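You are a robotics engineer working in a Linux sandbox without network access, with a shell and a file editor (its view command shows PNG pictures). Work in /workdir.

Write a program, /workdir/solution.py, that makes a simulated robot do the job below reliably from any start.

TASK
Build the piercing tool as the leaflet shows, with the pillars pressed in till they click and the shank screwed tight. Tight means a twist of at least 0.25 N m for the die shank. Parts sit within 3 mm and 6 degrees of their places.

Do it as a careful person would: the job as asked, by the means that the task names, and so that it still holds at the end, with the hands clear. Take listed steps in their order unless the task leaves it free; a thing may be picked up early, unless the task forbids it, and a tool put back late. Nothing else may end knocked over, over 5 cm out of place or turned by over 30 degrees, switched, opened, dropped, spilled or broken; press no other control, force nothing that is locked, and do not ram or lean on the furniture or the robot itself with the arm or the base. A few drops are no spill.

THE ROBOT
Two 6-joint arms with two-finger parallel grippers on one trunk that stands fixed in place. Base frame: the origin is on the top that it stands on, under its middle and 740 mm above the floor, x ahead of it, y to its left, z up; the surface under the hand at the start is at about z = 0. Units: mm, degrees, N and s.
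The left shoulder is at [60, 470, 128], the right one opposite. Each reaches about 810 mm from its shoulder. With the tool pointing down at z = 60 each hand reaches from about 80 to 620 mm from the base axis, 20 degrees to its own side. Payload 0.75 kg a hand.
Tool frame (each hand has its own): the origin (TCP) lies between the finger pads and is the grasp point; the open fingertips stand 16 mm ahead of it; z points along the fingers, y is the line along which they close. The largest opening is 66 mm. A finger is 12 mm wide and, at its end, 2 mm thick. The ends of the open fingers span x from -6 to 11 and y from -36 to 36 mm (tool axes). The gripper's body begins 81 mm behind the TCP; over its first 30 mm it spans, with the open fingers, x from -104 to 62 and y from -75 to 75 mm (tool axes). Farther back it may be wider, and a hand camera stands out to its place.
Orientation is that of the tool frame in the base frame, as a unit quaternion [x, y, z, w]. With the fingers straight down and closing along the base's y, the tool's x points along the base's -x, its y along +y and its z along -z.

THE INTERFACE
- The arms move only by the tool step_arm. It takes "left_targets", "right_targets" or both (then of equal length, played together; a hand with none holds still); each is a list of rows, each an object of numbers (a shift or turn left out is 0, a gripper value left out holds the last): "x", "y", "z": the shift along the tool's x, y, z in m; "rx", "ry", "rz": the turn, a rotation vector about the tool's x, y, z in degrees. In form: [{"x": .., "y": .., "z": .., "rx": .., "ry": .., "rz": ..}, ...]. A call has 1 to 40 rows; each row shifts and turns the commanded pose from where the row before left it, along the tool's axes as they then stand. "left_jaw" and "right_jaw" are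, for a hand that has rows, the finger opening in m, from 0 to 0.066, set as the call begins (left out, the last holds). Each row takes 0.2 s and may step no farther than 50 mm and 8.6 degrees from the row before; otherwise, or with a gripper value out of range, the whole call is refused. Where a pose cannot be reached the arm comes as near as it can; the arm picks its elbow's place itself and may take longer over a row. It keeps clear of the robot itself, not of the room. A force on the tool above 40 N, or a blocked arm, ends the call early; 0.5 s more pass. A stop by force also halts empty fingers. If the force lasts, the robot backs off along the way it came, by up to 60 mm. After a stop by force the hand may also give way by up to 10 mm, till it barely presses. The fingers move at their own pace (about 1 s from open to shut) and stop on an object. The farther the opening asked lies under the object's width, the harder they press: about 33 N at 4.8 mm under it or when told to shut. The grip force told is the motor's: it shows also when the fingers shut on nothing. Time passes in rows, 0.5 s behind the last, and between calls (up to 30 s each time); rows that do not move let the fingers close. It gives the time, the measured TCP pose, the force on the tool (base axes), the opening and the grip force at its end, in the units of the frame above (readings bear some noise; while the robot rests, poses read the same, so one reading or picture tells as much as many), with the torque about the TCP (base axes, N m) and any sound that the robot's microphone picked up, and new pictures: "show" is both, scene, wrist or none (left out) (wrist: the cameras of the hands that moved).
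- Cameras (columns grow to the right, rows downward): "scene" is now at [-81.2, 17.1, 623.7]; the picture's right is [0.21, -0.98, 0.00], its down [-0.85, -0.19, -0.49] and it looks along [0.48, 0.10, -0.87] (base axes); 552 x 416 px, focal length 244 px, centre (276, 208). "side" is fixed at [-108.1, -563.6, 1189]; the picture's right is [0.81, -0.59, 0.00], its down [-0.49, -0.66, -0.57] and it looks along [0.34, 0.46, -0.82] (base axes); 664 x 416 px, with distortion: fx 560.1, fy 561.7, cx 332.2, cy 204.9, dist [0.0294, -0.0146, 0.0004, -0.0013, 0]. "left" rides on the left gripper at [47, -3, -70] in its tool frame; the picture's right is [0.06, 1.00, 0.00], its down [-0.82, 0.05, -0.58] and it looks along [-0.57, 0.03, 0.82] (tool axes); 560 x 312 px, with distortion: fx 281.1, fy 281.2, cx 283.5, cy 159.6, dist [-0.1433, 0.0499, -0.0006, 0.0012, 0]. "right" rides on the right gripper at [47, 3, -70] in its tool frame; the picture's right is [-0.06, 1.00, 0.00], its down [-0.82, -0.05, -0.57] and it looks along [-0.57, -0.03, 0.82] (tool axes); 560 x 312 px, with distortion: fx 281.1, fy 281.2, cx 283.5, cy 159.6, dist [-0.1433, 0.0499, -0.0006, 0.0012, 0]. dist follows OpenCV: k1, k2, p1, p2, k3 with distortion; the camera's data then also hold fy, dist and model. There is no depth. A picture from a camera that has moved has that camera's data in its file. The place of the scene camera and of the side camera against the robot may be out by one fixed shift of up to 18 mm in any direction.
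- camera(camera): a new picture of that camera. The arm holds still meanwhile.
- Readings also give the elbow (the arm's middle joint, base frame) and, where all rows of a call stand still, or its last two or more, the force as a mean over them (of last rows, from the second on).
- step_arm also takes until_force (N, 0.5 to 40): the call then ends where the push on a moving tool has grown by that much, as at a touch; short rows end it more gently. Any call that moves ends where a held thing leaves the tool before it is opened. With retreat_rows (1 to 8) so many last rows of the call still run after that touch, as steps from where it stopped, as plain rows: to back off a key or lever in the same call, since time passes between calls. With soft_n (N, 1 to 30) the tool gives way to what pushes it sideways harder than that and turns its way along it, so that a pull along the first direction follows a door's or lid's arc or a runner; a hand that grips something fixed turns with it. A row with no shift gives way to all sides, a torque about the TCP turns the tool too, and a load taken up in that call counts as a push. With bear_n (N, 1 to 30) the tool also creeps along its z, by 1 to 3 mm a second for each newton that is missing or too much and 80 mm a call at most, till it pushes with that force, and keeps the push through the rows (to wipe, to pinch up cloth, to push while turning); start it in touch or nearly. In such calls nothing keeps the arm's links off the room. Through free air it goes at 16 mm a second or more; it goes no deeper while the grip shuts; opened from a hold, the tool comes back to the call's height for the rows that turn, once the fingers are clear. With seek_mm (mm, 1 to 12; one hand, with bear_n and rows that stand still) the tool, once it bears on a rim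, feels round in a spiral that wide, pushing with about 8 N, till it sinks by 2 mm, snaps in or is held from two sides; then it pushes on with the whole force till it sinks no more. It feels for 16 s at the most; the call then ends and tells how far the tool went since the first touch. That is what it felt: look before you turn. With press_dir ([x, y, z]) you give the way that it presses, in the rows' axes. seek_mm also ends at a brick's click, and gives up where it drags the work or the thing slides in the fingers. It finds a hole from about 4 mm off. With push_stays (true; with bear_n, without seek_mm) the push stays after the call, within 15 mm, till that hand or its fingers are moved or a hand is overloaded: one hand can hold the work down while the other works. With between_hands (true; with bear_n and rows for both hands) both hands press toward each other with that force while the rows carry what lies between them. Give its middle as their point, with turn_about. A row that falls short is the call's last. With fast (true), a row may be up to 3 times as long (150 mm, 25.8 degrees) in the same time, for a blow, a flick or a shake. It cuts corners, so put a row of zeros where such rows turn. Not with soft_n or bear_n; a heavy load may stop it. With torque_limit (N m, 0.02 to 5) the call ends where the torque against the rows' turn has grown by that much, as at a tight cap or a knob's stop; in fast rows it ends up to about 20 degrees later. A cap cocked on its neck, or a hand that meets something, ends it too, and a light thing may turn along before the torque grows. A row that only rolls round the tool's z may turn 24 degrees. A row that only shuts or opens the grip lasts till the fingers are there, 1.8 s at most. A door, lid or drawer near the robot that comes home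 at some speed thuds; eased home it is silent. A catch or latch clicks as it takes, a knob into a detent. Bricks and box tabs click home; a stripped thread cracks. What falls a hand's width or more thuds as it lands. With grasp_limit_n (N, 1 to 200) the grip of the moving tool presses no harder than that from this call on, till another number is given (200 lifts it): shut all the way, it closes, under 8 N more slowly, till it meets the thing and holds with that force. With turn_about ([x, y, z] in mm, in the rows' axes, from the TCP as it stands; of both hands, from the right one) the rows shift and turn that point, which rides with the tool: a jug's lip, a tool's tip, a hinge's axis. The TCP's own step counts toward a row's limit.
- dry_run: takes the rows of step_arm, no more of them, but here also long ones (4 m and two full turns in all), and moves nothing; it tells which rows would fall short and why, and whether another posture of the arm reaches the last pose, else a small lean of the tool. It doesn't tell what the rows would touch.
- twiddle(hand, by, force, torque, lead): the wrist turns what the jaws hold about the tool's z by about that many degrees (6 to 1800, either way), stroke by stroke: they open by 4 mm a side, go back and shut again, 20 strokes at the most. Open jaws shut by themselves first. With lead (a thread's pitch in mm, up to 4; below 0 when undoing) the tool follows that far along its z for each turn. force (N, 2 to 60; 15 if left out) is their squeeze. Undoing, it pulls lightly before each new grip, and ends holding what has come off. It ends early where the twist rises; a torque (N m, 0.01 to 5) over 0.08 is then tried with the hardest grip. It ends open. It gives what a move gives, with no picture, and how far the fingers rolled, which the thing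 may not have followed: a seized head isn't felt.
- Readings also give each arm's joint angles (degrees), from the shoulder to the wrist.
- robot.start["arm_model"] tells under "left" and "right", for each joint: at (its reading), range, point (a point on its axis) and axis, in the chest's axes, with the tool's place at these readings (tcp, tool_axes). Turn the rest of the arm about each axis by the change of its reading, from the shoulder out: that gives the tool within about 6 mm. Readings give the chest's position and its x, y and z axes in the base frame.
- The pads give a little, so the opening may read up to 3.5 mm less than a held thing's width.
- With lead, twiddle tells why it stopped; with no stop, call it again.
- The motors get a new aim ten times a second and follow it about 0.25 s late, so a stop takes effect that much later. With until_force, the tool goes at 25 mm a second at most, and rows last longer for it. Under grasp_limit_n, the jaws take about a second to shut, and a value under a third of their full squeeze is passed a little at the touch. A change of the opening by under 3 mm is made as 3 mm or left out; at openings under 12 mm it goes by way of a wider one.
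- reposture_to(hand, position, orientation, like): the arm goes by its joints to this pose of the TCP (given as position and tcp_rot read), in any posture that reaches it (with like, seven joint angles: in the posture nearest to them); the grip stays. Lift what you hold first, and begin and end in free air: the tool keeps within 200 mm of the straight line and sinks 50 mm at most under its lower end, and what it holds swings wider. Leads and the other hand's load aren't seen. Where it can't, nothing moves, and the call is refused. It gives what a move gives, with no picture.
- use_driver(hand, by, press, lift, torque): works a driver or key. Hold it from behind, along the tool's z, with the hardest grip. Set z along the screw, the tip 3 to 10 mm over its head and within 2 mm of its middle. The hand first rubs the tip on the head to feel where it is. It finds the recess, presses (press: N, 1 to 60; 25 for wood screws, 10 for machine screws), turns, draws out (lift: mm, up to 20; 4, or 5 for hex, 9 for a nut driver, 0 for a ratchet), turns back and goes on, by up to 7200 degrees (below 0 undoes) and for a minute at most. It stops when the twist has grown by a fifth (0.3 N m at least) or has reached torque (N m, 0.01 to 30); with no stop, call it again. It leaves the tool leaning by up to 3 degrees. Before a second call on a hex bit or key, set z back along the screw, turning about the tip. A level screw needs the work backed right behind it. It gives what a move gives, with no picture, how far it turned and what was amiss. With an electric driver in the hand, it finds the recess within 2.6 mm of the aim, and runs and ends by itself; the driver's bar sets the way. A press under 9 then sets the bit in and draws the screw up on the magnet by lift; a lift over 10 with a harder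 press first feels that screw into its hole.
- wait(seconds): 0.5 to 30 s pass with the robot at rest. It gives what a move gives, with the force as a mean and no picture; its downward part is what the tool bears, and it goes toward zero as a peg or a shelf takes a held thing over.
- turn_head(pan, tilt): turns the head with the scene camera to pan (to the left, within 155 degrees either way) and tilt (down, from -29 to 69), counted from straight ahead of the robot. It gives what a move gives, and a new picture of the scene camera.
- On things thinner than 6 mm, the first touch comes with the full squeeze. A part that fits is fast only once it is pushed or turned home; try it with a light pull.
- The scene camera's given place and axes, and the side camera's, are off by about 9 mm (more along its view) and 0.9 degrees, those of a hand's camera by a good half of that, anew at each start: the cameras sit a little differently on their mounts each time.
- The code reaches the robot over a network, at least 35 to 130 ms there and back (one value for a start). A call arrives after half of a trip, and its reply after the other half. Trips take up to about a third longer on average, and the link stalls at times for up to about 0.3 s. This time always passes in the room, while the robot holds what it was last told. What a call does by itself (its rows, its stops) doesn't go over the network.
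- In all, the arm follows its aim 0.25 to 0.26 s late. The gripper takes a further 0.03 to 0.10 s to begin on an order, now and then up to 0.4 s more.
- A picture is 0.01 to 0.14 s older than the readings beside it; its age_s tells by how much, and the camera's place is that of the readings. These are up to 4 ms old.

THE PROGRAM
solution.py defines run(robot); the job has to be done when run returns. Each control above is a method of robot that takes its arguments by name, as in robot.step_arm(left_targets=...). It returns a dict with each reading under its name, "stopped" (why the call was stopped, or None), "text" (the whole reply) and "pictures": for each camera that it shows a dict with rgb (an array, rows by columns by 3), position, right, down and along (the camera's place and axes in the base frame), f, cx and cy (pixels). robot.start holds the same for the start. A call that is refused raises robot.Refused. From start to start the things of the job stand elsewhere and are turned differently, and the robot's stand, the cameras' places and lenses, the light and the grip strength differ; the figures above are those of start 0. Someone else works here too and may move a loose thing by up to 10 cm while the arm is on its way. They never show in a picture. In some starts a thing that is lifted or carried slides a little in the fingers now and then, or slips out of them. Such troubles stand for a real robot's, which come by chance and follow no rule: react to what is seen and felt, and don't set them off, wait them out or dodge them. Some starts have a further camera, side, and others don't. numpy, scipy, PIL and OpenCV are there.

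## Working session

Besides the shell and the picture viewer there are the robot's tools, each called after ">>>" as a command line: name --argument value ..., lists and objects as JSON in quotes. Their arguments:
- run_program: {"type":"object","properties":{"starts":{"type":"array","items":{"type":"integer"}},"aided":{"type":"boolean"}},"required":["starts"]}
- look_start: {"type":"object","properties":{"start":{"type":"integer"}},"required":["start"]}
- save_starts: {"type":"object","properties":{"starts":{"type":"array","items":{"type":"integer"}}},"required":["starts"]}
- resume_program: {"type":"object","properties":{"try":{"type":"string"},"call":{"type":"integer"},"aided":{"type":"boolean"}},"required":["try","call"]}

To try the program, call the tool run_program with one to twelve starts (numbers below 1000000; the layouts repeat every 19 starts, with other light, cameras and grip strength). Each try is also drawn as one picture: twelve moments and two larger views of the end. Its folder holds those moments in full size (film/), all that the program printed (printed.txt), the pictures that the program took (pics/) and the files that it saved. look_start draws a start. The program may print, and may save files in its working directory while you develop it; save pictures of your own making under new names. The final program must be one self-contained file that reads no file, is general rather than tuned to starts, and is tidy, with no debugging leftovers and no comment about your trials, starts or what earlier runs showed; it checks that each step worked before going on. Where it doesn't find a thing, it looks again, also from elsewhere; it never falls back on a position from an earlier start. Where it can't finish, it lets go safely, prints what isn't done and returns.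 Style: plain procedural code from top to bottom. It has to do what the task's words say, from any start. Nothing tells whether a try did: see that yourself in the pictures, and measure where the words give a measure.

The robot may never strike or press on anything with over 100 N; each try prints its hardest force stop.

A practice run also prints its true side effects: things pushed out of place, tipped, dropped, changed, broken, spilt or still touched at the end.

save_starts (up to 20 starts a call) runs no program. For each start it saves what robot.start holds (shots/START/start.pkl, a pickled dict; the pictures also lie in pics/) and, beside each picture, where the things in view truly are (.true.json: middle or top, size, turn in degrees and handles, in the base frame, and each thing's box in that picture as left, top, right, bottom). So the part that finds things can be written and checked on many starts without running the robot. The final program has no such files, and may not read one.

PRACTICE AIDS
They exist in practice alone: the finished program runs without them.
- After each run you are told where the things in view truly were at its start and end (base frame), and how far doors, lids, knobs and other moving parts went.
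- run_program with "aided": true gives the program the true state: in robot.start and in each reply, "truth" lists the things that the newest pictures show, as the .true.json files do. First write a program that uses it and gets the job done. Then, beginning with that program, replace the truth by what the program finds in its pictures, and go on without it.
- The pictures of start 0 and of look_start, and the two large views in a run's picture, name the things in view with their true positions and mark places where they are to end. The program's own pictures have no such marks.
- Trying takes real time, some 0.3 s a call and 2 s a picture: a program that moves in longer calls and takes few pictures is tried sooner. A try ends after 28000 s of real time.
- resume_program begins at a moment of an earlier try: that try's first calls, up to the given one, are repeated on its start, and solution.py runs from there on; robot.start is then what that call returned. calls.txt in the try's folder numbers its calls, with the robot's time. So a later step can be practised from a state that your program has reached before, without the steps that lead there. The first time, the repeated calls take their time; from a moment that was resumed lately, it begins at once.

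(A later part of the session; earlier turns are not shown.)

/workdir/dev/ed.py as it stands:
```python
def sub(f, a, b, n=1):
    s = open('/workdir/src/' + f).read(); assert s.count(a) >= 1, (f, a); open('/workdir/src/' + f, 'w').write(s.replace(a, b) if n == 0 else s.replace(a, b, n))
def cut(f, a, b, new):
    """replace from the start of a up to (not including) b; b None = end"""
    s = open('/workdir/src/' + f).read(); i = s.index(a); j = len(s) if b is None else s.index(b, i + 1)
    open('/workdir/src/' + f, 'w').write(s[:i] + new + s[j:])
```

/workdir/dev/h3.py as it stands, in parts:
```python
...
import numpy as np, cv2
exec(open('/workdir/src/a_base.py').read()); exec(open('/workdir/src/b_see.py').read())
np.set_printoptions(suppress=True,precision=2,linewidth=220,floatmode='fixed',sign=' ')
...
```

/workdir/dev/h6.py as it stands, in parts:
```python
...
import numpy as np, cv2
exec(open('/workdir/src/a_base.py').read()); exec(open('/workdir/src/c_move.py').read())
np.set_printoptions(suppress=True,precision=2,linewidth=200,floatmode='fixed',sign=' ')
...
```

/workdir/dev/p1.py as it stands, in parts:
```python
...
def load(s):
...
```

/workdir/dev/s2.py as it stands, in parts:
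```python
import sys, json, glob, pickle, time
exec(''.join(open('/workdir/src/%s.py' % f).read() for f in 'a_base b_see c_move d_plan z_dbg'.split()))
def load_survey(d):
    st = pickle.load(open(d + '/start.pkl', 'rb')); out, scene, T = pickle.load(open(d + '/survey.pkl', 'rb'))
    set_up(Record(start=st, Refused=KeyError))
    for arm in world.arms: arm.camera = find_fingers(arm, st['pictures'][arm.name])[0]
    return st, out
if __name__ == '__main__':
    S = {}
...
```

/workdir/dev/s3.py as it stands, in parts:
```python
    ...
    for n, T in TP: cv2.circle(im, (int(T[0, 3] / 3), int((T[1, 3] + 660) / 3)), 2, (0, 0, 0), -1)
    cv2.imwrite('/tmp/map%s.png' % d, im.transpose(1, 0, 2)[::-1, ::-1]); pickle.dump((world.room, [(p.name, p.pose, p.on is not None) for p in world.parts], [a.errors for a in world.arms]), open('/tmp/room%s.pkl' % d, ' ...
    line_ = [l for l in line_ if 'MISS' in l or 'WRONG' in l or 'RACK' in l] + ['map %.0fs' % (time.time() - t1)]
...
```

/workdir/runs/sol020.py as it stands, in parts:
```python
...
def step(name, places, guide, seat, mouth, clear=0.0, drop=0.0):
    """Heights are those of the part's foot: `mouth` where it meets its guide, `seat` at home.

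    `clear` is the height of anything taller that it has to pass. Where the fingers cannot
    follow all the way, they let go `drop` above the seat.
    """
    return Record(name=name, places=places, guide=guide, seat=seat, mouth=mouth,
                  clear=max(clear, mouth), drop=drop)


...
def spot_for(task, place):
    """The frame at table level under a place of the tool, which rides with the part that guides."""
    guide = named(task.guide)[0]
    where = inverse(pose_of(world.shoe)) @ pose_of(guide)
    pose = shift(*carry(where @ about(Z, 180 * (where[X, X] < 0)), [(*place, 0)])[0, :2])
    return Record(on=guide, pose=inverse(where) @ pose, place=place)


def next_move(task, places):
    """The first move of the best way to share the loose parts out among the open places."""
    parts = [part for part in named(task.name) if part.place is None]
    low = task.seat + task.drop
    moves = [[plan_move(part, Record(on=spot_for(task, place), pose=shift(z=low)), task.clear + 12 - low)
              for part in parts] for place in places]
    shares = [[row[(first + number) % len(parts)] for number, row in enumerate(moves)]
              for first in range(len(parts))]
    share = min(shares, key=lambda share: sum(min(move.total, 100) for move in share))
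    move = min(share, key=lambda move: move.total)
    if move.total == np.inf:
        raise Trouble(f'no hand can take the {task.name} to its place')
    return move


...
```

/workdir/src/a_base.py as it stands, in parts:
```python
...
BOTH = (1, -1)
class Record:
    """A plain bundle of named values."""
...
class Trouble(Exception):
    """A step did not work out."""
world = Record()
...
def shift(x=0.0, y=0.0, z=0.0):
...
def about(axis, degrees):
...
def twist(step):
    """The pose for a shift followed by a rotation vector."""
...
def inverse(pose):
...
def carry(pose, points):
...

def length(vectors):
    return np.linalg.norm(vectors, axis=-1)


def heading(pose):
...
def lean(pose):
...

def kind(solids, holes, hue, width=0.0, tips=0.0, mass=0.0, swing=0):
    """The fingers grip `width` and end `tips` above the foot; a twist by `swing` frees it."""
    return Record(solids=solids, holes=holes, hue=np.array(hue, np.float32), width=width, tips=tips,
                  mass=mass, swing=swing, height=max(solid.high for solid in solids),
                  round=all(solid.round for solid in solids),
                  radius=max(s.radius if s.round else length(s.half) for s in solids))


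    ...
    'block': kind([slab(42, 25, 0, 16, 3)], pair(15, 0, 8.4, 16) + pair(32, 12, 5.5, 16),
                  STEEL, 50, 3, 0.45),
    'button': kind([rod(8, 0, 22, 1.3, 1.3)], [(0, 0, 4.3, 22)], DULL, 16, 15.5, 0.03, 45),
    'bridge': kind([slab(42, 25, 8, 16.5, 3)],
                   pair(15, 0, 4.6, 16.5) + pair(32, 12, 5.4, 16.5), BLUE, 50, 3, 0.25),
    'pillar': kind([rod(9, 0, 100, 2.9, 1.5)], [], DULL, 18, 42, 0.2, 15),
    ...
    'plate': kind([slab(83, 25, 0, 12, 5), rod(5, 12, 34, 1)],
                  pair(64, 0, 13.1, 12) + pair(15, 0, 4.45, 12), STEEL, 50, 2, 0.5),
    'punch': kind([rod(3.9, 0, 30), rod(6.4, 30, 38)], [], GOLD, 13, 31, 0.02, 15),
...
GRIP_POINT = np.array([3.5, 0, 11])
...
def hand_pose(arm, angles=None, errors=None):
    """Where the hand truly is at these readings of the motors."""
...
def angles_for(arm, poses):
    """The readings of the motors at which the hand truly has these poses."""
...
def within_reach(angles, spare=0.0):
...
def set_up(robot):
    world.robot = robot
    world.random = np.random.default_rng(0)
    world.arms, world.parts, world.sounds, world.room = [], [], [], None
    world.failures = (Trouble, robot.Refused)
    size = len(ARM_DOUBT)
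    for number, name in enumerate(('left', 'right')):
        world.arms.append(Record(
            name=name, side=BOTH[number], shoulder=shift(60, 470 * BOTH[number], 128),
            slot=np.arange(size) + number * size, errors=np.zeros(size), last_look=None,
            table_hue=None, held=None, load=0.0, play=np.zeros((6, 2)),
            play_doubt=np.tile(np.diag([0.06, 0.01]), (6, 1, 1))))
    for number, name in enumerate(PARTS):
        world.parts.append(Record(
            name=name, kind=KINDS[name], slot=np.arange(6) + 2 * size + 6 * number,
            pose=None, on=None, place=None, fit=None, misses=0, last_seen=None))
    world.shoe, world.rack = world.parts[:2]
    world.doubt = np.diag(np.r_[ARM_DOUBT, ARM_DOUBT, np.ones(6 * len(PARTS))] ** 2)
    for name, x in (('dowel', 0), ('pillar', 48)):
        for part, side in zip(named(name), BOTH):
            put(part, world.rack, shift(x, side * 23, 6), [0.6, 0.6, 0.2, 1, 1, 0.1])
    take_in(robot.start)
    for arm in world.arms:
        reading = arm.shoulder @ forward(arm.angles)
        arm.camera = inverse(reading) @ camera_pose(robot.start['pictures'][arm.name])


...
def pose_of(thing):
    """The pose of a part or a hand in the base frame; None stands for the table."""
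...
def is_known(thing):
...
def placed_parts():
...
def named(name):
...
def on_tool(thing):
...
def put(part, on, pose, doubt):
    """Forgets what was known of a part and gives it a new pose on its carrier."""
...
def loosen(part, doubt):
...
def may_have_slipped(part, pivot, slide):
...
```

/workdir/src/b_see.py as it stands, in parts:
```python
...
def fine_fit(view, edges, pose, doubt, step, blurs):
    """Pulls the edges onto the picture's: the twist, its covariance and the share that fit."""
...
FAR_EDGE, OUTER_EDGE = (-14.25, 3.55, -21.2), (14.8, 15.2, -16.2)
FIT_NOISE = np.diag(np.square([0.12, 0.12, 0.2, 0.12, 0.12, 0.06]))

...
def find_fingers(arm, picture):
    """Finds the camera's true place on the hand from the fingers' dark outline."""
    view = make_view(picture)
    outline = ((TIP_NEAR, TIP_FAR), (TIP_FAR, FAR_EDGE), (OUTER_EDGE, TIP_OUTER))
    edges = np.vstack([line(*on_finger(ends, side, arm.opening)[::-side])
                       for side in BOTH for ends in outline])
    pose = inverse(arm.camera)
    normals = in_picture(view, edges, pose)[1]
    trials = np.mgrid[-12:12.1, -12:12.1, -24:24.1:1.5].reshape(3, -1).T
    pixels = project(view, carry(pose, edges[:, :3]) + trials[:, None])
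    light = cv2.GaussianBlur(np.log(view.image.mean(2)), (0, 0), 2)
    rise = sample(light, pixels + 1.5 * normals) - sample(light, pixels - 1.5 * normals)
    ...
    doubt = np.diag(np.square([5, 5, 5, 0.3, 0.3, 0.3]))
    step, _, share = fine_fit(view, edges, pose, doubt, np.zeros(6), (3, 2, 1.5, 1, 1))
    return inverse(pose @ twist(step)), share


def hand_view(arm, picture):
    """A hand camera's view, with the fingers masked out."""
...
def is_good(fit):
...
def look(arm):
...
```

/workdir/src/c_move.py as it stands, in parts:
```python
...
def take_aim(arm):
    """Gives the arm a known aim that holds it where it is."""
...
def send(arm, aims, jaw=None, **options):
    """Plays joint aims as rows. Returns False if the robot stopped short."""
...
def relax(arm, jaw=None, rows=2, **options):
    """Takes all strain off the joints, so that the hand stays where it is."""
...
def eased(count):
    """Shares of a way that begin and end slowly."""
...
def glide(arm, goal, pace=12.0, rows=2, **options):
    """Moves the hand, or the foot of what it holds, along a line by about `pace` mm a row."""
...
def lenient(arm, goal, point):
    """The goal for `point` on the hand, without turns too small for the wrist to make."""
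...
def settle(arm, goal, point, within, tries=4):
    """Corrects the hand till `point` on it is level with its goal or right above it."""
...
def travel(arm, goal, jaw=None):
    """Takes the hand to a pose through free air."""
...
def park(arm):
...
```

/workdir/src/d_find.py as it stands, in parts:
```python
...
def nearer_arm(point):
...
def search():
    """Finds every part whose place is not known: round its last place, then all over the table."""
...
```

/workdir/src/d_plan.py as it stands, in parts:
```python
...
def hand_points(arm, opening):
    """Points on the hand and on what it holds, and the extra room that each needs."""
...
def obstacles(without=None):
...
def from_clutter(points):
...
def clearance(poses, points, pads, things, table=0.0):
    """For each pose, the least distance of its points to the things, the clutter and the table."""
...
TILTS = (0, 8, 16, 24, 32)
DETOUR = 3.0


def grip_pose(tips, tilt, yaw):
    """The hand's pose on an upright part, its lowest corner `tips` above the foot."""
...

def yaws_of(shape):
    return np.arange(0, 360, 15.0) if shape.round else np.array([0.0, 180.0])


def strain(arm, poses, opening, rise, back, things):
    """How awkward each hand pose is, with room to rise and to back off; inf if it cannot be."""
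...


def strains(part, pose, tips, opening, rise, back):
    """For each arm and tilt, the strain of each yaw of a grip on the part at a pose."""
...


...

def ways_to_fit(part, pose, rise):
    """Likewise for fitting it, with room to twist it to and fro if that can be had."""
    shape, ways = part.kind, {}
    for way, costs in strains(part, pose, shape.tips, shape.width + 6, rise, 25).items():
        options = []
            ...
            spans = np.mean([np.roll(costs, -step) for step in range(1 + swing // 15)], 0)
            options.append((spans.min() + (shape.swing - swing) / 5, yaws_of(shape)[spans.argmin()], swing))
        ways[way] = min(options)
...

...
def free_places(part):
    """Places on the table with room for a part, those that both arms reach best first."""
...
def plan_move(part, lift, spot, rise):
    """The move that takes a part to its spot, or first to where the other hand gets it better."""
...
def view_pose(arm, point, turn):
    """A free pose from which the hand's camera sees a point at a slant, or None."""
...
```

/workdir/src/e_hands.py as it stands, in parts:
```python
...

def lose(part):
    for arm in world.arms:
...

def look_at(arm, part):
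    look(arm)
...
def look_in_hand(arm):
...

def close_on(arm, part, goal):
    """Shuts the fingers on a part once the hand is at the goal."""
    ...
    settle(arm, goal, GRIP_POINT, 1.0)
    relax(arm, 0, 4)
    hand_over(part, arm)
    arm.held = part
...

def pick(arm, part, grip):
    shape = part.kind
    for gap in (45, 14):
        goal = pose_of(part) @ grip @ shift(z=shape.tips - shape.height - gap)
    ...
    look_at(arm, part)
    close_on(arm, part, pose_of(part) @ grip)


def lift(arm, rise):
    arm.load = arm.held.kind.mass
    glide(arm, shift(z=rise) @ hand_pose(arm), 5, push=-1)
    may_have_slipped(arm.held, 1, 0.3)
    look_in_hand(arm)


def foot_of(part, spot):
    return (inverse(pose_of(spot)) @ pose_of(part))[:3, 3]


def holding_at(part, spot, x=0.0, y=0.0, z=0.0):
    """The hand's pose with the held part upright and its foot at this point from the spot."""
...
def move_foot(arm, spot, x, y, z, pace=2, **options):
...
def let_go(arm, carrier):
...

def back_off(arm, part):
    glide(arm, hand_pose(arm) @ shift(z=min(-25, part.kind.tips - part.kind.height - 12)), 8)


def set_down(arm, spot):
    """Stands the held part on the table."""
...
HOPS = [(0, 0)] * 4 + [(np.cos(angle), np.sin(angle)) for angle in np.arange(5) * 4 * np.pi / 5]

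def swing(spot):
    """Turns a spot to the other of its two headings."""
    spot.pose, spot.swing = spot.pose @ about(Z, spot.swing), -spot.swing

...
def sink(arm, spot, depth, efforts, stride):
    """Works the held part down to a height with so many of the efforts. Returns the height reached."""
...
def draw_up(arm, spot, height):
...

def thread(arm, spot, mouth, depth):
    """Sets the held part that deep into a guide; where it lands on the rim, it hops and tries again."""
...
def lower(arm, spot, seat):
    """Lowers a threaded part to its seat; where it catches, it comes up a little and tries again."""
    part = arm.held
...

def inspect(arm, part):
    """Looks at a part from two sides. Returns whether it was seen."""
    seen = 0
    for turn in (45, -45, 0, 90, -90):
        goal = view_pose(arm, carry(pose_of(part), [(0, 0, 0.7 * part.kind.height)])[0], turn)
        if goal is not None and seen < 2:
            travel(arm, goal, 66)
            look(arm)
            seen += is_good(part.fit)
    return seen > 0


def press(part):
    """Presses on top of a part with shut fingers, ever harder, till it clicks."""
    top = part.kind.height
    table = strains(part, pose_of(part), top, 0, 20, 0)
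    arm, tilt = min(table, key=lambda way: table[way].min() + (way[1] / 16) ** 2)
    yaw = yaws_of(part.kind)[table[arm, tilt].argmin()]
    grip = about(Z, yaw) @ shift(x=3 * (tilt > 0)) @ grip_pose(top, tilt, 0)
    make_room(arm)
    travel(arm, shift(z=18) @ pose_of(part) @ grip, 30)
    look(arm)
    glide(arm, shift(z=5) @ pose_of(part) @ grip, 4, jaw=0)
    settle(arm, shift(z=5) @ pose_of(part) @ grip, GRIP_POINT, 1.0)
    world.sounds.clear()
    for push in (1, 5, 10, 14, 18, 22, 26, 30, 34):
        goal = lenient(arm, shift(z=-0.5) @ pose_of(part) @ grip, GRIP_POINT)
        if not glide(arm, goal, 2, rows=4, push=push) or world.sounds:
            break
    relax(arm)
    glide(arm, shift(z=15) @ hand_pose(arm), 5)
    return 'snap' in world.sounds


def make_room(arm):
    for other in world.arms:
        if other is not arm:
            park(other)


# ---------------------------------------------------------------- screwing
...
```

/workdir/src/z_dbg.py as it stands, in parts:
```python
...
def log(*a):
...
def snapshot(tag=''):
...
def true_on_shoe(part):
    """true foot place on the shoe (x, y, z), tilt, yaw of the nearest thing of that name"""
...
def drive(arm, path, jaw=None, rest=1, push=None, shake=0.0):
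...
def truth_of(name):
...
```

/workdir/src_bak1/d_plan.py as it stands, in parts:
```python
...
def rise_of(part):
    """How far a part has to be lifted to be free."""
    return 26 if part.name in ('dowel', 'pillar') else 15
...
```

```bash
cd /workdir; python - <<'EOF'
exec(open('dev/ed.py').read())
sub('a_base.py', """def kind(solids, holes, hue, width=0.0, tips=0.0, mass=0.0, swing=0):
    \"\"\"The fingers grip `width` and end `tips` above the foot; a twist by `swing` frees it.\"\"\"
    return Record(solids=solids, holes=holes, hue=np.array(hue, np.float32), width=width, tips=tips,
                  mass=mass, swing=swing, height=max(solid.high for solid in solids),
""", """def kind(solids, holes, hue, width=0.0, tips=0.0, mass=0.0, swing=0, end=(0, 0)):
    \"\"\"The fingers grip `width` and end `tips` above the foot.

    Where the part binds, it is freed by a twist by `swing` or by a push at either `end`.
    \"\"\"
    return Record(solids=solids, holes=holes, hue=np.array(hue, np.float32), width=width, tips=tips,
                  mass=mass, swing=swing, end=np.array(end), height=max(solid.high for solid in solids),
""")
sub('a_base.py', "STEEL, 50, 3, 0.45)", "STEEL, 50, 3, 0.45, end=(30, -8))")
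sub('a_base.py', "BLUE, 50, 3, 0.25)", "BLUE, 50, 3, 0.25, end=(30, -8))")
sub('a_base.py', "STEEL, 50, 2, 0.5)", "STEEL, 50, 2, 0.5, end=(38, 0))")
sub('a_base.py', "def length(vectors):", '''def upright(pose):
    return shift(*pose[:3, 3]) @ about(Z, heading(pose))


def length(vectors):''')

cut('d_plan.py', 'def yaws_of', 'def strain(', '''def yaws_of(shape):
    return YAWS if shape.round else YAWS[::12]


''')
sub('d_plan.py', "DETOUR = 3.0\n", "YAWS = np.arange(0, 360, 15.0)\nDETOUR = 3.0\n")
cut('d_plan.py', 'def strains(', 'def ways_to_fit', '''def strains(part, pose, yaws, tips, opening, rise, back):
    """For each arm and tilt, the strain of each yaw of a grip on the part at a pose."""
    things = obstacles(part)
    return {(arm, tilt): strain(arm, pose @ grip_pose(tips, tilt, yaws), opening, rise, back, things)
            for arm in world.arms for tilt in TILTS}


def ways_to_take(part, pose, rise):
    """For each arm and tilt, the least strain of taking the part, and the yaw for it."""
    shape, yaws = part.kind, yaws_of(part.kind)
    table = strains(part, pose, yaws, shape.tips, min(66, shape.width + 14), rise, shape.height - shape.tips + 12)
    return {way: (costs.min(), yaws[costs.argmin()], 0) for way, costs in table.items()}


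''')
sub('d_plan.py', """    shape, ways = part.kind, {}
    for way, costs in strains(part, pose, shape.tips,""", """    shape, yaws, ways = part.kind, yaws_of(part.kind), {}
    for way, costs in strains(part, pose, yaws, shape.tips,""")
sub('d_plan.py', "yaws_of(shape)[spans.argmin()], swing))", "yaws[spans.argmin()], swing))")

cut('e_hands.py', 'def lose(part)', 'def look_at', '''def forget(part):
    for arm in world.arms:
        if arm.held is part:
            part.last_seen = pose_of(part)
            arm.held, arm.load = None, 0.0
    part.last_seen, part.pose, part.on, part.place = pose_of(part), None, None, None


def lose(part):
    forget(part)
    raise Trouble(f'the {part.name} is not where it was')


'''.replace("            part.last_seen = pose_of(part)\n", ""))
sub('e_hands.py', '''def close_on(arm, part, goal):''', '''def close_on(arm, part, goal, **options):''')
sub('e_hands.py', '''    relax(arm, 0, 4)
''', '''    relax(arm, 0, 4, **options)
''')
sub('e_hands.py', '''def pick(arm, part, grip):
    shape = part.kind
''', '''def pick(arm, part, grip, **options):
    shape = part.kind
    make_room(arm)
''')
sub('e_hands.py', '''    close_on(arm, part, pose_of(part) @ grip)
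''', '''    close_on(arm, part, pose_of(part) @ grip, **options)
''')
cut('e_hands.py', 'def lift(', 'def foot_of', '''def lift(arm, rise):
    part = arm.held
    spot, arm.load = Record(on=None, pose=upright(pose_of(part))), part.kind.mass
    glide(arm, shift(z=rise) @ hand_pose(arm), 5, push=-1)
    draw_up(arm, spot, rise - 6)
    may_have_slipped(part, 1, 0.3)
    look_in_hand(arm)
    if foot_of(part, spot)[Z] < rise - 10:
        raise Trouble(f'the {part.name} does not come free')


''')
cut('e_hands.py', 'def back_off', 'def set_down', '''def back_off(arm, way):
    """Draws the hand back along its fingers, as far as it reaches."""
    goals = hand_pose(arm) @ shift(z=-np.linspace(way, 0, 6))
    glide(arm, goals[within_reach(angles_for(arm, goals), -3).argmax()], 8)


def leave(arm, part):
    back_off(arm, max(25, part.kind.height - part.kind.tips + 12))


''')
sub('e_hands.py', """    back_off(arm, part)
    look_at(arm, part)
""", '''    leave(arm, part)
    look_at(arm, part)


def put_aside(arm):
    part = arm.held
    places = np.vstack([place @ about(Z, yaws_of(part.kind)) for place in free_places(part)])
    costs = strain(arm, places @ inverse(part.pose), part.kind.width + 9, 15, 25, obstacles())
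    if costs.min() == np.inf:
        raise Trouble(f'there is no room for the {part.name}')
    set_down(arm, Record(on=None, pose=places[costs.argmin()]))
''')
cut('e_hands.py', 'HOPS =', '\n\ndef swing', '''HOPS = [(0, 0)] * 4 + [(0.9 * np.cos(angle), 0.9 * np.sin(angle)) for angle in np.arange(10) * 0.7 * np.pi]
''')
cut('e_hands.py', 'def thread(', 'def inspect', '''def land(arm, spot, aside, mouth):
    """Brings the held part's foot down to the mouth of its guide."""
    part = arm.held
    move_foot(arm, spot, *aside, mouth + 8, 4)
    look_in_hand(arm)
    move_foot(arm, spot, *aside, mouth + 4)
    settle(arm, holding_at(part, spot, *aside, mouth + 4), part.pose[:3, 3], 0.7, 2)
    move_foot(arm, spot, *aside, mouth - 1, push=0)


def thread(arm, spot, mouth):
    """Sets the held part into its guide; where it lands on the rim, it hops and tries again."""
    part = arm.held
    for hop in HOPS:
        land(arm, spot, hop, mouth)
        if sink(arm, spot, mouth - 6, 1 if part.kind.round else 2, 2.5) < mouth - 0.9:
            sink(arm, spot, mouth - 6, 5, 2.5)
        may_have_slipped(part, 1.5, 0.3)
        look_in_hand(arm)
        if foot_of(part, spot)[Z] < mouth - 4 and lean(pose_of(part)) < 7:
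            return
        draw_up(arm, spot, mouth + 2)
        swing(spot)
    raise Trouble(f'the {part.name} does not go on')


def lower(arm, spot, seat):
    """Lowers a threaded part toward its seat; where it catches, it comes up a little and tries again."""
    part = arm.held
    for hop in HOPS[2:8]:
        stride = 10 if foot_of(part, spot)[Z] > seat + 20 else 4
        height = sink(arm, spot, seat, 7, stride)
        if height < seat + 2:
            return
        draw_up(arm, spot, height + 2.5)
        may_have_slipped(part, 1.5, 0.5)
        look_in_hand(arm)
        move_foot(arm, spot, *hop, height + 2)
    sink(arm, spot, seat, 2, 4)


''')
cut('e_hands.py', 'def inspect', None, '''def inspect(arm, part):
    """Looks at a part from two sides. Returns whether it was seen."""
    make_room(arm)
    seen = 0
    for turn in (45, -45, 0, 90, -90):
        goal = view_pose(arm, carry(pose_of(part), [(0, 0, 0.7 * part.kind.height)])[0], turn)
        if goal is not None and seen < 2:
            travel(arm, goal, 66)
            look(arm)
            seen += is_good(part.fit)
    return seen > 0


def press(part, seat, pushes):
    """Presses the part's higher end down with the fingertips, ever harder, till it clicks.

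    Returns the arm that did it.
    """
    shape = part.kind
    top = shape.height if shape.round else shape.solids[0].high
    opening = 2 * shape.holes[0][2] + 2.5 if shape.round and shape.holes else 0
    end = max((shift(*side * shape.end) for side in BOTH), key=lambda end: (pose_of(part) @ end)[Z, 3])
    table = strains(part, upright(pose_of(part) @ end), YAWS, top, opening, 20, 0)
    arm, tilt = min(table, key=lambda way: table[way].min() + (way[1] / 16) ** 2)
    if table[arm, tilt].min() == np.inf:
        raise Trouble(f'no hand can press the {part.name}')
    grip = about(Z, YAWS[table[arm, tilt].argmin()]) @ shift(x=3 * (tilt > 0)) @ grip_pose(top, tilt, 0)
    make_room(arm)
    travel(arm, shift(z=18) @ upright(pose_of(part) @ end) @ grip, 30)
    look(arm)
    start = upright(pose_of(part) @ end)
    glide(arm, shift(z=5) @ start @ grip, 4, jaw=opening)
    settle(arm, shift(z=5) @ start @ grip, GRIP_POINT, 1.0)
    goal, effort = shift(z=seat - start[Z, 3] - 0.5) @ start @ grip, 0
    world.sounds.clear()
    while effort < len(pushes) and not world.sounds:
        left = hand_pose(arm)[Z, 3] - goal[Z, 3]
        step = lenient(arm, shift(z=max(left - 3, 0)) @ goal, GRIP_POINT)
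        if not glide(arm, step, 2, rows=4, push=pushes[effort]):
            break
        effort += left < 1 or hand_pose(arm)[Z, 3] - goal[Z, 3] > left - 2
    relax(arm)
    glide(arm, shift(z=max(start[Z, 3] - seat, 0) + 18) @ goal, 5)
    return arm


# ---------------------------------------------------------------- screwing

PITCH = 1.5
LIGHT_GRIP, FULL_GRIP = 10, 200
TIGHT = 0.4   # N m, with a margin for the wrist's friction


def plan_strokes(part, axis):
    """The arm, the tilt and the run of yaws, clockwise, with which a hand can turn the part best."""
    best = (-np.inf,)
    table = strains(part, axis, YAWS, part.kind.tips, part.kind.width + 10, 16, 0)
    for (arm, tilt), costs in table.items():
        spins = angles_for(arm, axis @ grip_pose(part.kind.tips, tilt, YAWS))[:, 5]
        for first in range(24):
            count = 0
            while (count < 17 and costs[(first - count) % 24] < 4
                   and (count == 0 or abs(spins[(first - count) % 24] - spins[(first - count + 1) % 24]) < 60)):
                count += 1
            score = count - tilt / 2 - np.mean([costs[(first - n) % 24] for n in range(max(count, 1))])
            if count > 3 and score > best[0]:
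                best = score, arm, tilt, 15.0 * first, 15.0 * (first - count + 1)
    if len(best) == 1:
        raise Trouble(f'no hand can turn the {part.name}')
    return best[1:]


def orbit(arm, axis, height, tilt, start, end, **options):
    """Swings the hand round a vertical axis from one yaw to another."""
    yaws = start + (end - start) * eased(int(abs(end - start) / 6) + 3)
    return drive(arm, angles_for(arm, axis @ grip_pose(height, tilt, yaws)), **options)


def tighten(arm):
    """Winds the wrist up in small steps. Returns whether the twist rose to what is wanted."""
    for _ in range(40):
        lead = arm.aim[5] - arm.angles[5]
        send(arm, [arm.aim + [0, 0, 0, 0, 0, 0.6]] * 3)
        log('   tighten', arm.angles[5].round(2), 'lead %.2f' % lead, arm.torque)
        if arm.torque[Z] > TIGHT:
            return True
    return False


def screw(part, plate):
    """Screws the shank down with a light grip, which slips at the end, and tightens it with a firm one."""
    shape = part.kind
    arm, tilt, start, end = plan_strokes(part, pose_of(plate) @ shift(z=20))
    pick(arm, part, inverse(pose_of(part)) @ pose_of(plate) @ shift(z=foot_of(part, plate)[Z])
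         @ grip_pose(shape.tips, tilt, start), grasp_limit_n=LIGHT_GRIP)
    firm = False
    for _ in range(int(6000 / (start - end))):
        height = foot_of(part, plate)[Z]
        tight = firm and tighten(arm)
        if not firm:
            orbit(arm, pose_of(plate), height + shape.tips - PITCH * (start - end) / 720, tilt, start, end, push=2)
        torque, height = arm.torque[Z], foot_of(part, plate)[Z]
        let_go(arm, plate)
        put(part, plate, shift(z=height), [0.4, 0.4, 1, 1, 1, 0.1])
        look(arm)
        log('stroke', tilt, start - end, 'Mz', torque, 'h %.1f %.1f' % (height, foot_of(part, plate)[Z]), truth_of('shank'), truth_of('plate'))
        if tight:
            leave(arm, part)
            return
        height = foot_of(part, plate)[Z]
        orbit(arm, pose_of(plate), height + shape.tips + 1, tilt, start if firm else end, start)
        firm = not firm and torque > 0.2 and height < 23
        close_on(arm, part, pose_of(plate) @ grip_pose(height + shape.tips, tilt, start),
                 grasp_limit_n=FULL_GRIP if firm else LIGHT_GRIP)
    let_go(arm, plate)
    raise Trouble('the shank does not get tight')
''')
sub('e_hands.py', "def close_on(arm, part, goal, **options):", "def close_on(arm, part, goal, squeeze=FULL_GRIP):")
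sub('e_hands.py', "relax(arm, 0, 4, **options)", "relax(arm, 0, 4 if squeeze == FULL_GRIP else 8, grasp_limit_n=squeeze)")
sub('e_hands.py', "def pick(arm, part, grip, **options):", "def pick(arm, part, grip, squeeze=FULL_GRIP):")
sub('e_hands.py', "close_on(arm, part, pose_of(part) @ grip, **options)", "close_on(arm, part, pose_of(part) @ grip, squeeze)")
sub('e_hands.py', "grasp_limit_n=LIGHT_GRIP)", "LIGHT_GRIP)")
sub('e_hands.py', "grasp_limit_n=FULL_GRIP if firm else LIGHT_GRIP)", "FULL_GRIP if firm else LIGHT_GRIP)")
sub('e_hands.py', "LIGHT_GRIP, FULL_GRIP = 10, 200\n", "")
sub('e_hands.py', "def forget(part):", "LIGHT_GRIP, FULL_GRIP = 10, 200\n\n\ndef forget(part):")
EOF
cat > src/f_job.py <<'EOF'


# ---------------------------------------------------------------- the job

def step(name, places, guide, seat, mouth, clear=0.0, drop=0.0):
    """Heights are those of the part's foot: `mouth` where it meets its guide, `seat` at home.

    `clear` is the height of anything taller that it has to pass. Where the fingers cannot
    follow all the way, they let go `drop` above the seat.
    """
    return Record(name=name, places=places, guide=guide, seat=seat, mouth=mouth,
                  clear=max(clear, mouth), drop=drop)


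def twins(x, y):
    return [(x, y), (-x, -y)]


STEPS = [step('dowel', twins(32, 12), 'shoe', 10, 24),
         step('block', [(0, 0)], 'shoe', 24, 60),
         step('button', twins(15, 0), 'block', 24, 40, drop=2),
         step('bridge', [(0, 0)], 'shoe', 40, 52),
         step('pillar', twins(64, 0), 'shoe', 4, 24, drop=3),
         step('spring', twins(64, 0), 'shoe', 24, 104),
         step('bush', twins(64, 0), 'shoe', 64, 104),
         step('plate', [(0, 0)], 'shoe', 68.2, 85.3, clear=104),
         step('punch', twins(15, 0), 'plate', 50.2, 80.2, drop=2),
         step('shank', [(0, 0)], 'plate', 88.2, 102.2)]
SEATS = {task.name: task.seat for task in STEPS}


def home_for(task, place):
    """The frame at table level under a place of the tool, which rides with the part that guides."""
    guide = named(task.guide)[0]
    flipped = pose_of(guide)[:3, X] @ pose_of(world.shoe)[:3, X] < 0
    return Record(on=guide, place=place, pose=about(Z, 180 * flipped) @ shift(*place, -SEATS.get(guide.name, 0)))


def open_places(task):
    return [place for place in task.places if all(part.place != place for part in named(task.name))]


def way_out(task, part):
    """How far a part has to be lifted to be free."""
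    if on_tool(part):
        return max(15, task.clear + 12 - pose_of(part)[Z, 3])
    return 26 if part.on is world.rack else 15


def next_move(task):
    """The first move of the best way to share the loose parts out among the open places."""
    parts = [part for part in named(task.name) if part.place is None]
    parts = [part for part in parts if on_tool(part)] or parts
    low = task.seat + task.drop
    moves = [[plan_move(part, way_out(task, part), Record(on=home_for(task, place), pose=shift(z=low)),
                        task.clear + 12 - low) for part in parts] for place in open_places(task)]
    shares = [[row[(first + number) % len(parts)] for number, row in enumerate(moves)]
              for first in range(len(parts))]
    share = min(shares, key=lambda share: sum(min(move.total, 100) for move in share))
    move = min(share, key=lambda move: move.total)
    if move.total == np.inf:
        raise Trouble(f'no hand can take the {task.name} to its place')
    return move


def look_at_tool(arm):
    look_in_hand(arm)
    if world.shoe.fit is not None and not any(is_good(part.fit) for part in placed_parts() if on_tool(part)):
        world.shoe.misses = MISSES
        raise Trouble('the die shoe does not show where it was')


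def release(arm, task, spot):
    """Lets go of a part on its guide, where it may yet sink to its seat."""
    part, guide = arm.held, spot.on.on
    fall = max(foot_of(part, spot)[Z] - task.seat, 0) if part.name != 'shank' else 0
    pose = spot.on.pose @ spot.pose @ shift(z=foot_of(part, spot)[Z] - fall / 2)
    let_go(arm, guide)
    put(part, guide, pose, [0.4, 0.4, 2 + fall / 3, 2.5, 2.5, 0.5])
    leave(arm, part)


def is_seated(task, part, home):
    foot, slant = foot_of(part, home), lean(inverse(pose_of(home)) @ pose_of(part))
    high = abs(foot[Z] - task.seat) + length(part.kind.end) * np.radians(slant)
    return length(foot[:2]) < 2.4 and slant < 4.5 and high < 2


def make_sure(arm, task, part, home):
    """Checks that a part sits, and presses it home if it does not or if it has yet to click."""
    clicked = part.name != 'pillar' or 'snap' in world.sounds and 'pop' not in world.sounds
    for presses in range(3):
        if not inspect(arm, part):
            lose(part)
        log('seat', part.name, foot_of(part, home), true_on_shoe(part))
        if clicked and is_seated(task, part, home):
            return
        if presses == 2 or foot_of(part, home)[Z] > task.mouth - 3:
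            break
        pushes = (1, 5, 10, 14) + (18, 22, 26, 30, 34) * (not clicked)
        arm = press(part, pose_of(home)[Z, 3] + task.seat, pushes)
        log('pressed', world.sounds)
        clicked = clicked or 'snap' in world.sounds
        loosen(part, [0.2, 0.2, 1 + abs(foot_of(part, home)[Z] - task.seat), 2, 2, 0])
    raise Trouble(f'the {part.name} does not sit')


def fit(arm, task, spot):
    part, home = arm.held, spot.on
    travel(arm, holding_at(part, spot, z=task.clear + 14))
    look_at_tool(arm)
    world.sounds.clear()
    if part.name == 'shank':
        land(arm, spot, (0, 0), task.mouth)
        sink(arm, spot, task.seat, 4, 2.5)
        release(arm, task, spot)
        if not inspect(arm, part):
            lose(part)
        snapshot('screw')
        screw(part, home.on)
        if not (inspect(arm, part) and is_seated(task, part, home)):
            raise Trouble('the shank does not sit')
    else:
        thread(arm, spot, task.mouth)
        log('threaded')
        lower(arm, spot, task.seat + task.drop)
        release(arm, task, spot)
        make_sure(arm, task, part, home)
    part.place = home.place


def advance(task):
    """Takes one part to an open place, or else to where the other hand can go on with it."""
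    move = next_move(task)
    arm, part, rise = move.arm, move.part, way_out(task, move.part)
    log('====', task.name, arm.name, '%.0f' % (180 - lean(move.grip)), '%.1f' % move.cost, 'relay' if move.spot.on is None else '', 't', world.reply['time'])
    pick(arm, part, move.grip)
    lift(arm, rise)
    if move.spot.on is None:
        set_down(arm, Record(on=None, pose=move.spot.pose @ about(Z, move.turn)))
    else:
        fit(arm, task, Record(on=move.spot.on, pose=about(Z, move.turn), swing=move.swing))


def take_stock():
    """Looks closely at loose parts that have failed to show, and searches for those that are gone."""
    for part in world.parts:
        if is_known(part) and part.misses >= MISSES and part.place is None:
            log('DOUBT', part.name)
            if not inspect(nearer_arm(pose_of(part)[:3, 3]), part):
                forget(part)
    search()


def free_hand(arm, task):
    """Stands what the hand holds on the table; what is stuck, it leaves where it is."""
    part = arm.held
    if part is not None:
        foot = (inverse(pose_of(world.shoe)) @ pose_of(part))[:3, 3]
        over_tool = (abs(foot[:2]) < world.shoe.kind.solids[0].half).all()
        try:
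            lift(arm, max(15, over_tool * (task.clear + 12 - foot[Z])))
            put_aside(arm)
            return
        except world.failures:
            if arm.held is not None:
                let_go(arm, world.shoe if over_tool else None)
                loosen(part, [1, 1, 4, 3, 3, 1])
    if hand_pose(arm)[Z, 3] < 150:
        relax(arm, min(66, arm.opening + 8), 4)
        back_off(arm, 40)


def carry_out(task):
    """Repeats a step of the leaflet till its parts sit, and clears up after each mishap."""
    mishaps = 0
    while open_places(task):
        try:
            snapshot(task.name)
            take_stock()
            advance(task)
        except world.failures as trouble:
            log('TROUBLE', trouble)
            for arm in world.arms:
                free_hand(arm, task)
            mishaps += 1
            if mishaps > 6:
                raise


def get_ready():
    for arm in world.arms:
        arm.camera = find_fingers(arm, world.robot.start['pictures'][arm.name])
        take_aim(arm)
    for arm in world.arms:
        park(arm)


def run(robot):
    set_up(robot)
    try:
        get_ready()
        for task in STEPS:
            carry_out(task)
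    except world.failures as trouble:
        left = [task.name for task in STEPS if open_places(task)]
        print(f'Stopped because {trouble}. Not fitted: {", ".join(left)}.')
    for arm in world.arms:
        try:
            park(arm)
        except world.failures as trouble:
            print(f'Not parked: {trouble}.')
EOF
python - <<'EOF'
exec(open('/workdir/dev/ed.py').read())
sub('b_see.py', """    step, _, share = fine_fit(view, edges, pose, doubt, np.zeros(6), (3, 2, 1.5, 1, 1))
    return inverse(pose @ twist(step)), share
""", """    return inverse(pose @ twist(fine_fit(view, edges, pose, doubt, np.zeros(6), (3, 2, 1.5, 1, 1))[0]))
""")
sub('b_see.py', "FIT_NOISE =", "MISSES = 3\nFIT_NOISE =")
EOF
sed -i 's/\[arm.name\])\[0\]/[arm.name])/' dev/s2.py
cat > dev/p2.py <<'EOF'
import sys, json, glob, pickle, time
exec(''.join(open('/workdir/src/%s.py' % f).read() for f in 'a_base b_see c_move d_plan d_find e_hands f_job z_dbg'.split()))
for s in sys.argv[1:]:
    st = pickle.load(open('/workdir/runs/021_start%s/start.pkl' % s, 'rb')); t0 = time.time()
    set_up(Record(start=st, Refused=KeyError)); world.room, P, E = pickle.load(open('/tmp/room%s.pkl' % s, 'rb'))
    for arm, e in zip(world.arms, E): arm.errors = e
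    for p, (n, T, on) in zip(world.parts, P): p.pose = T if T is not None else shift(150, 0)
    out = []
    for task in STEPS:
        for k in range(6):
            if not open_places(task): break
            try: m = next_move(task)
            except Trouble: out.append('**' + task.name); m = None; p = [p for p in named(task.name) if not p.place][0]; p.place = open_places(task)[0]; put(p, world.shoe, shift(*p.place, task.seat), np.ones(6)); continue
            out.append('%s%s%d%s' % (task.name[:3], m.arm.name[0].upper(), round(180 - lean(m.grip)), '' if m.cost < 4 else '(%.0f)' % m.cost) + ('>' if m.spot.on is None else ''))
            if m.spot.on is None: put(m.part, None, m.spot.pose, np.ones(6))
            else: m.part.place = m.spot.on.place; put(m.part, world.shoe, shift(*m.part.place, task.seat), np.ones(6))
    a, *r = plan_strokes(named('shank')[0], pose_of(named('plate')[0]) @ shift(z=20))
    print(s, ' '.join(out), a.name, r[0], r[1] - r[2], '%.0fs' % (time.time() - t0), flush=True)
EOF
export OMP_NUM_THREADS=1 OPENBLAS_NUM_THREADS=1; (python dev/p2.py 95 96 97 98 99 100 > /tmp/a.txt 2>&1 &  python dev/p2.py 101 102 103 104 105 106 > /tmp/b.txt 2>&1; wait); cat /tmp/a.txt /tmp/b.txt
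```

```text
95 dowR8 dowL16 bloL0 butL0 butR0> butL0 briL32(8)> briL0 pilR0 pilL24 sprL0 sprL0 busR0 busR32> busL0 plaR24(5) punL8 **punch shaL0(5) left 0 240.0 75s
96 dowR8 dowR0 bloL0 butL0 butL8 briL0 pilR0 pilR16 sprL0 sprL24 busR0 busL32> busL0 plaR8 punR8 punR8 shaL0 left 0 240.0 32s
97 dowR8 dowR8 bloL0 butL8 butR32> butL0 briL0 pilR0 pilR16 sprR0 sprL0 busR0 busL0 plaL0 punR8 punR16 shaL0 left 0 240.0 30s
98 dowL0 dowL0 bloL0 butL8 butL32> butL0 briL0 pilL8 pilL8 sprL0 sprL0 busL0 busL0 plaL0 punL8 punL32(5)> punL0 shaL0 left 0 240.0 37s
99 dowR16 dowL24 bloL0 butL0 butL8 briL0 pilR8 pilR0> pilL0 sprL0 sprR32> sprR8 busR8 busR32(5)> busL0 plaL0 punL0 punL8 shaL0 left 0 240.0 54s
100 dowR0 dowR8 bloL0 butL0 butR8 **bridge pilR0 pilR16 sprL0 sprL0> sprR0 busR0 busR24 plaR8 punL8 punR8 shaL8 right 0 240.0 28s
101 dowR8> dowL0 dowR8> dowL0 bloL0 butL0 butL0 briL0 pilR0> pilL0 pilR0> pilL0 sprL0 sprL0 busL8 busR0> busL0 plaL8 punL0 punL24 shaL0 left 0 240.0 98s
102 dowR16 dowR24 bloL0 butL24(5) butR8> butL0 briL0 pilR16 pilR24> pilL0 sprL0 sprL16 busR8 busL16 plaL0 punL16 **punch shaL0(4) left 0 240.0 55s
103 dowR16 dowL24 bloL0 butL0 butL0 briL0 pilR8 pilR16> pilL0 sprL0 sprL0 busL0 busR16 plaL0 punR24 **punch shaL0 left 0 240.0 44s
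104 dowR8 dowR16 bloL32(6)> bloR8 butR8 butR8 briL16 pilR24 pilR16 sprL8 sprL0> sprR24(8) busR0 busL24 plaR16 punR8 punL32> punR16 shaL16(5) right 8 105.0 37s
105 dowR8 dowR24 bloL0 butL0 butL0 briL0 pilR0 pilR0> pilL0 sprL0 sprL8 busL8 busR8 plaL0 punR16 **punch shaL0 left 0 240.0 46s
106 dowL8 dowL16 bloL0 butL0 butR24> butL0 briL0 pilR16 pilL16 sprL0 sprL0 busR16 busR0> busL0 plaL0 punL0 punL8 shaL0 left 0 240.0 39s
```

```bash
cd /workdir; cat > dev/p4.py <<'EOF'
import sys, json, glob, pickle, time
exec(''.join(open('/workdir/src/%s.py' % f).read() for f in 'a_base b_see c_move d_plan d_find e_hands f_job z_dbg'.split()))
def setup(s, upto):
    st = pickle.load(open('/workdir/runs/021_start%s/start.pkl' % s, 'rb'))
    set_up(Record(start=st, Refused=KeyError)); world.room, P, E = pickle.load(open('/tmp/room%s.pkl' % s, 'rb'))
    for arm, e in zip(world.arms, E): arm.errors = e
    for p, (n, T, on) in zip(world.parts, P): p.pose = T if T is not None else shift(150, 0)
    for task in STEPS:
        if task.name == upto: return task
        for p, pl in zip(named(task.name), task.places): p.place = pl; put(p, world.shoe, shift(*pl, task.seat), np.ones(6))
def table(part, pose, opening, rise, back):
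    things = obstacles(part); pts, pads = hand_points(None, opening)
    for arm in world.arms:
        for tilt in TILTS + (40,):
            poses = pose @ grip_pose(part.kind.tips, tilt, yaws_of(part.kind))
            stages = np.array([shift(z=rise * share) @ poses for share in (0, 0.3, 0.65, 1)] + [poses @ shift(z=-back * share) for share in (0.3, 1)])
            able = within_reach(angles_for(arm, stages), 3).all(0); room = clearance(stages, pts, pads, things).min(0)
            print(arm.name[0], '%2d' % tilt, ' '.join('%3.0f' % r if a else '  .' for a, r in zip(able, room)))
if __name__ == '__main__':
    task = setup(sys.argv[1], 'punch'); print(pose_of(world.shoe)[:3, 3], heading(pose_of(world.shoe)))
    for pl in task.places: print(pl); table(named('punch')[0], pose_of(home_for(task, pl)) @ shift(z=52.2), 19, 40, 25)
    task = setup('100', 'bridge'); b = named('bridge')[0]; print(b.pose[:3, 3], heading(b.pose)); table(b, b.pose, 64, 15, 25)
EOF
python dev/p4.py 105
```

```text
[391.77  57.72  -0.  ] 63.78236896906441
(15, 0)
l  0   3   3   0  -2   .   .  -3  -4  -4  -4  -2   2   3   2  -2  -4  -4  -4  -3  -3  -3  -2   0   3
l  8   3   2  -1  -3   .   .  -3  -3  -4  -2  -0   3   3   3  -0  -2  -4  -3  -3  -4  -4  -3  -1   2
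l 16   3   1   .   .   .   .   .   .  -4  -1   1   3   3   3   1  -1  -4  -4  -3  -4  -5  -4  -2   1
l 24   3   .   .   .   .   .   .   .   .  -1   2   3   3   3   2  -1  -3  -4  -4  -4  -5  -4  -3   1
l 32   .   .   .   .   .   .   .   .   .   .  -5   3   3   3   2  -1  -3  -4  -4  -4  -4  -4  -3   1
l 40   .   .   .   .   .   .   .   .   .   .  -5  -5   3   3   2  -1  -4  -4  -5  -4  -4  -4  -3   1
r  0   .   .   .   .   .   .   .   .   .   .   .   .   .   .   .   .   .   .   .   .   .   .   .   .
r  8   .   .   .   .   .   .   .   .   .   .   .   .   .   .   .   .   .   .   .   .   .   .   .   .
r 16   .   .   .   .   .   .   .   .   .   .   .   .   .   .   .   .   .   .   .   .   .   .   .   .
r 24   3   1   .   .   .   .   .   .   .   .   .   .   .   .   .   .   .   .   .   .   .   .  -3   1
r 32   3   1  -3   .   .   .   .   .   .   .   .   .   .   .   .   .   .   .   .   .   .  -4  -3   1
r 40   1   1  -3  -4   .   .   .   .   .   .   .   .   .   .   .   .   .   .   .   .  -4  -4  -3   1
(-15, 0)
l  0   3   2  -2  -4   .   .  -3  -3  -3  -2   0   3   3   3   0  -2  -3  -3  -3  -4  -4  -4  -2   2
l  8   3   3  -0   .   .   .  -3  -4  -4  -3  -1   2   3   2  -1  -3  -4  -4  -3  -3  -4  -2  -0   3
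l 16   .   .   .   .   .   .   .   .   .  -4  -2   1   3   1  -2  -4  -5  -4  -3  -4  -4  -1   1   3
l 24   .   .   .   .   .   .   .   .   .   .  -3   1   3   1  -3  -4  -5  -4  -4  -4  -3  -1   2   3
l 32   .   .   .   .   .   .   .   .   .   .  -3   1   3   1  -3  -4  -4  -4  -4  -4  -3  -1   2   3
l 40   .   .   .   .   .   .   .   .   .   .  -5   1   1   1  -3  -4  -4  -4  -5  -4  -4  -1   2   .
r  0   .   .   .   .   .   .   .   .   .   .   .   .   .   .   .   .   .   .   .   .   .   .   .   .
r  8   .   .   .   .   .   .   .   .   .   .   .   .   .   .   .   .   .   .   .   .   .   .   .   .
r 16   3   3   .   .   .   .   .   .   .   .   .   .   .   .   .   .   .   .   .   .   .   .   1   3
r 24   3   3   2  -1   .   .   .   .   .   .   .   .   .   .   .   .   .   .   .   .  -3  -1   2   3
r 32   3   3   2  -1   .   .   .   .   .   .   .   .   .   .   .   .   .   .   .   .  -3  -1   2   3
r 40   3   3   2  -1  -4   .   .   .   .   .   .   .   .   .   .   .   .   .   .  -4  -4  -1   2   3
[483.24 190.07  -0.  ] 71.30002567459782
l  0  -5  -5
l  8  -5  -5
l 16  -5  -5
l 24  -5  -5
l 32  -5  -5
l 40  -2  -5
r  0   .   .
r  8   .   .
r 16   .   .
r 24   .   .
r 32   .   .
r 40   .   .
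```

```bash
cd /workdir; cat > dev/s5.py <<'EOF'
exec(open('/workdir/dev/s2.py').read().split("if __name__")[0]); exec(open('/workdir/src/d_find.py').read())
ims = []
for d in sys.argv[1:]:
    st, out = load_survey('/workdir/runs/021_start' + d)
    world.room, P, E = pickle.load(open('/tmp/room%s.pkl' % d, 'rb'))
    for arm, e in zip(world.arms, E): arm.errors = e
    for k in (7, 8):
        name, q, w, pic, _ = out[k]; arm = world.arms[name == 'right']; arm.angles, arm.opening = q, w
        view = hand_view(arm, pic); cam = hand_pose(arm) @ arm.camera
        ims.append(pic['rgb'][:, :, ::-1])
    ims.append(cv2.resize(st['pictures']['scene']['rgb'][:180, 120:443, ::-1], (560, 312)))
cv2.imwrite('/workdir/v/a.png', np.vstack([np.hstack(ims[i:i + 3]) for i in range(0, len(ims), 3)]))
EOF
python dev/s5.py 100 105; cat > /tmp/x.py <<'EOF'
exec(open('/workdir/dev/p4.py').read().split("if __name__")[0])
for s in ('105','95','102','103'):
    task = setup(s, 'punch')
    for b in named('punch'):
        w = ways_to_take(b, b.pose, 15); print(s, b.pose[:3, 3], min(v[0] for v in w.values()), from_clutter(b.pose[:3, 3] + [0, 0, 20]))
    for pl in task.places:
        w = ways_to_fit(b, pose_of(home_for(task, pl)) @ shift(z=52.2), 40); print(pl, {(a.name[0], t): round(v[0], 1) for (a, t), v in w.items() if v[0] < 99})
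EOF
python /tmp/x.py
```

```text
105 [432.35 -75.    -0.  ] 0.12831993706902944 123.0
105 [501.75  62.91  -0.  ] inf 51.0
(15, 0) {('l', 0): np.float64(1.5), ('l', 8): np.float64(1.2), ('l', 16): np.float64(1.4), ('l', 24): np.float64(1.5), ('l', 32): np.float64(1.8), ('r', 24): np.float64(4.1), ('r', 32): np.float64(4.0)}
(-15, 0) {('l', 0): np.float64(1.2), ('l', 8): np.float64(1.4), ('l', 16): np.float64(2.4), ('l', 24): np.float64(2.3), ('l', 32): np.float64(2.9), ('r', 16): np.float64(1.1), ('r', 24): np.float64(1.0), ('r', 32): np.float64(1.0)}
95 [254.15 -97.63  -0.  ] 0.21144962574048942 234.0
95 [494.42 106.91  -0.  ] inf 37.107952
(15, 0) {('l', 0): np.float64(1.4), ('l', 8): np.float64(1.1), ('l', 16): np.float64(1.2), ('l', 24): np.float64(1.3), ('l', 32): np.float64(1.6), ('r', 24): np.float64(4.2), ('r', 32): np.float64(4.2)}
(-15, 0) {('l', 0): np.float64(1.1), ('l', 8): np.float64(1.3), ('l', 16): np.float64(2.2), ('l', 24): np.float64(2.5), ('l', 32): np.float64(4.7), ('r', 16): np.float64(1.1), ('r', 24): np.float64(1.1), ('r', 32): np.float64(1.2)}
102 [ 404.16 -330.31   -0.  ] inf 27.166155
102 [357.12 -78.52  -0.  ] 0.11230089364376913 203.16003
(15, 0) {('l', 0): np.float64(1.3), ('l', 8): np.float64(1.0), ('l', 16): np.float64(1.0), ('l', 24): np.float64(1.1), ('l', 32): np.float64(1.2), ('r', 32): np.float64(4.5)}
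(-15, 0) {('l', 0): np.float64(1.0), ('l', 8): np.float64(1.2), ('l', 16): np.float64(2.3), ('l', 24): np.float64(4.1), ('l', 32): np.float64(4.3), ('r', 16): np.float64(2.1), ('r', 24): np.float64(1.3), ('r', 32): np.float64(1.5)}
103 [ 387.39 -165.8    -0.  ] 0.10648248712605658 93.193344
103 [510.41  94.91  -0.  ] inf 42.0
(15, 0) {('l', 0): np.float64(1.3), ('l', 8): np.float64(1.1), ('l', 16): np.float64(1.1), ('l', 24): np.float64(1.2), ('l', 32): np.float64(1.5), ('r', 32): np.float64(5.5)}
(-15, 0) {('l', 0): np.float64(1.0), ('l', 8): np.float64(1.2), ('l', 16): np.float64(2.3), ('l', 24): np.float64(2.4), ('l', 32): np.float64(4.6), ('r', 24): np.float64(1.4), ('r', 32): np.float64(1.2)}
```

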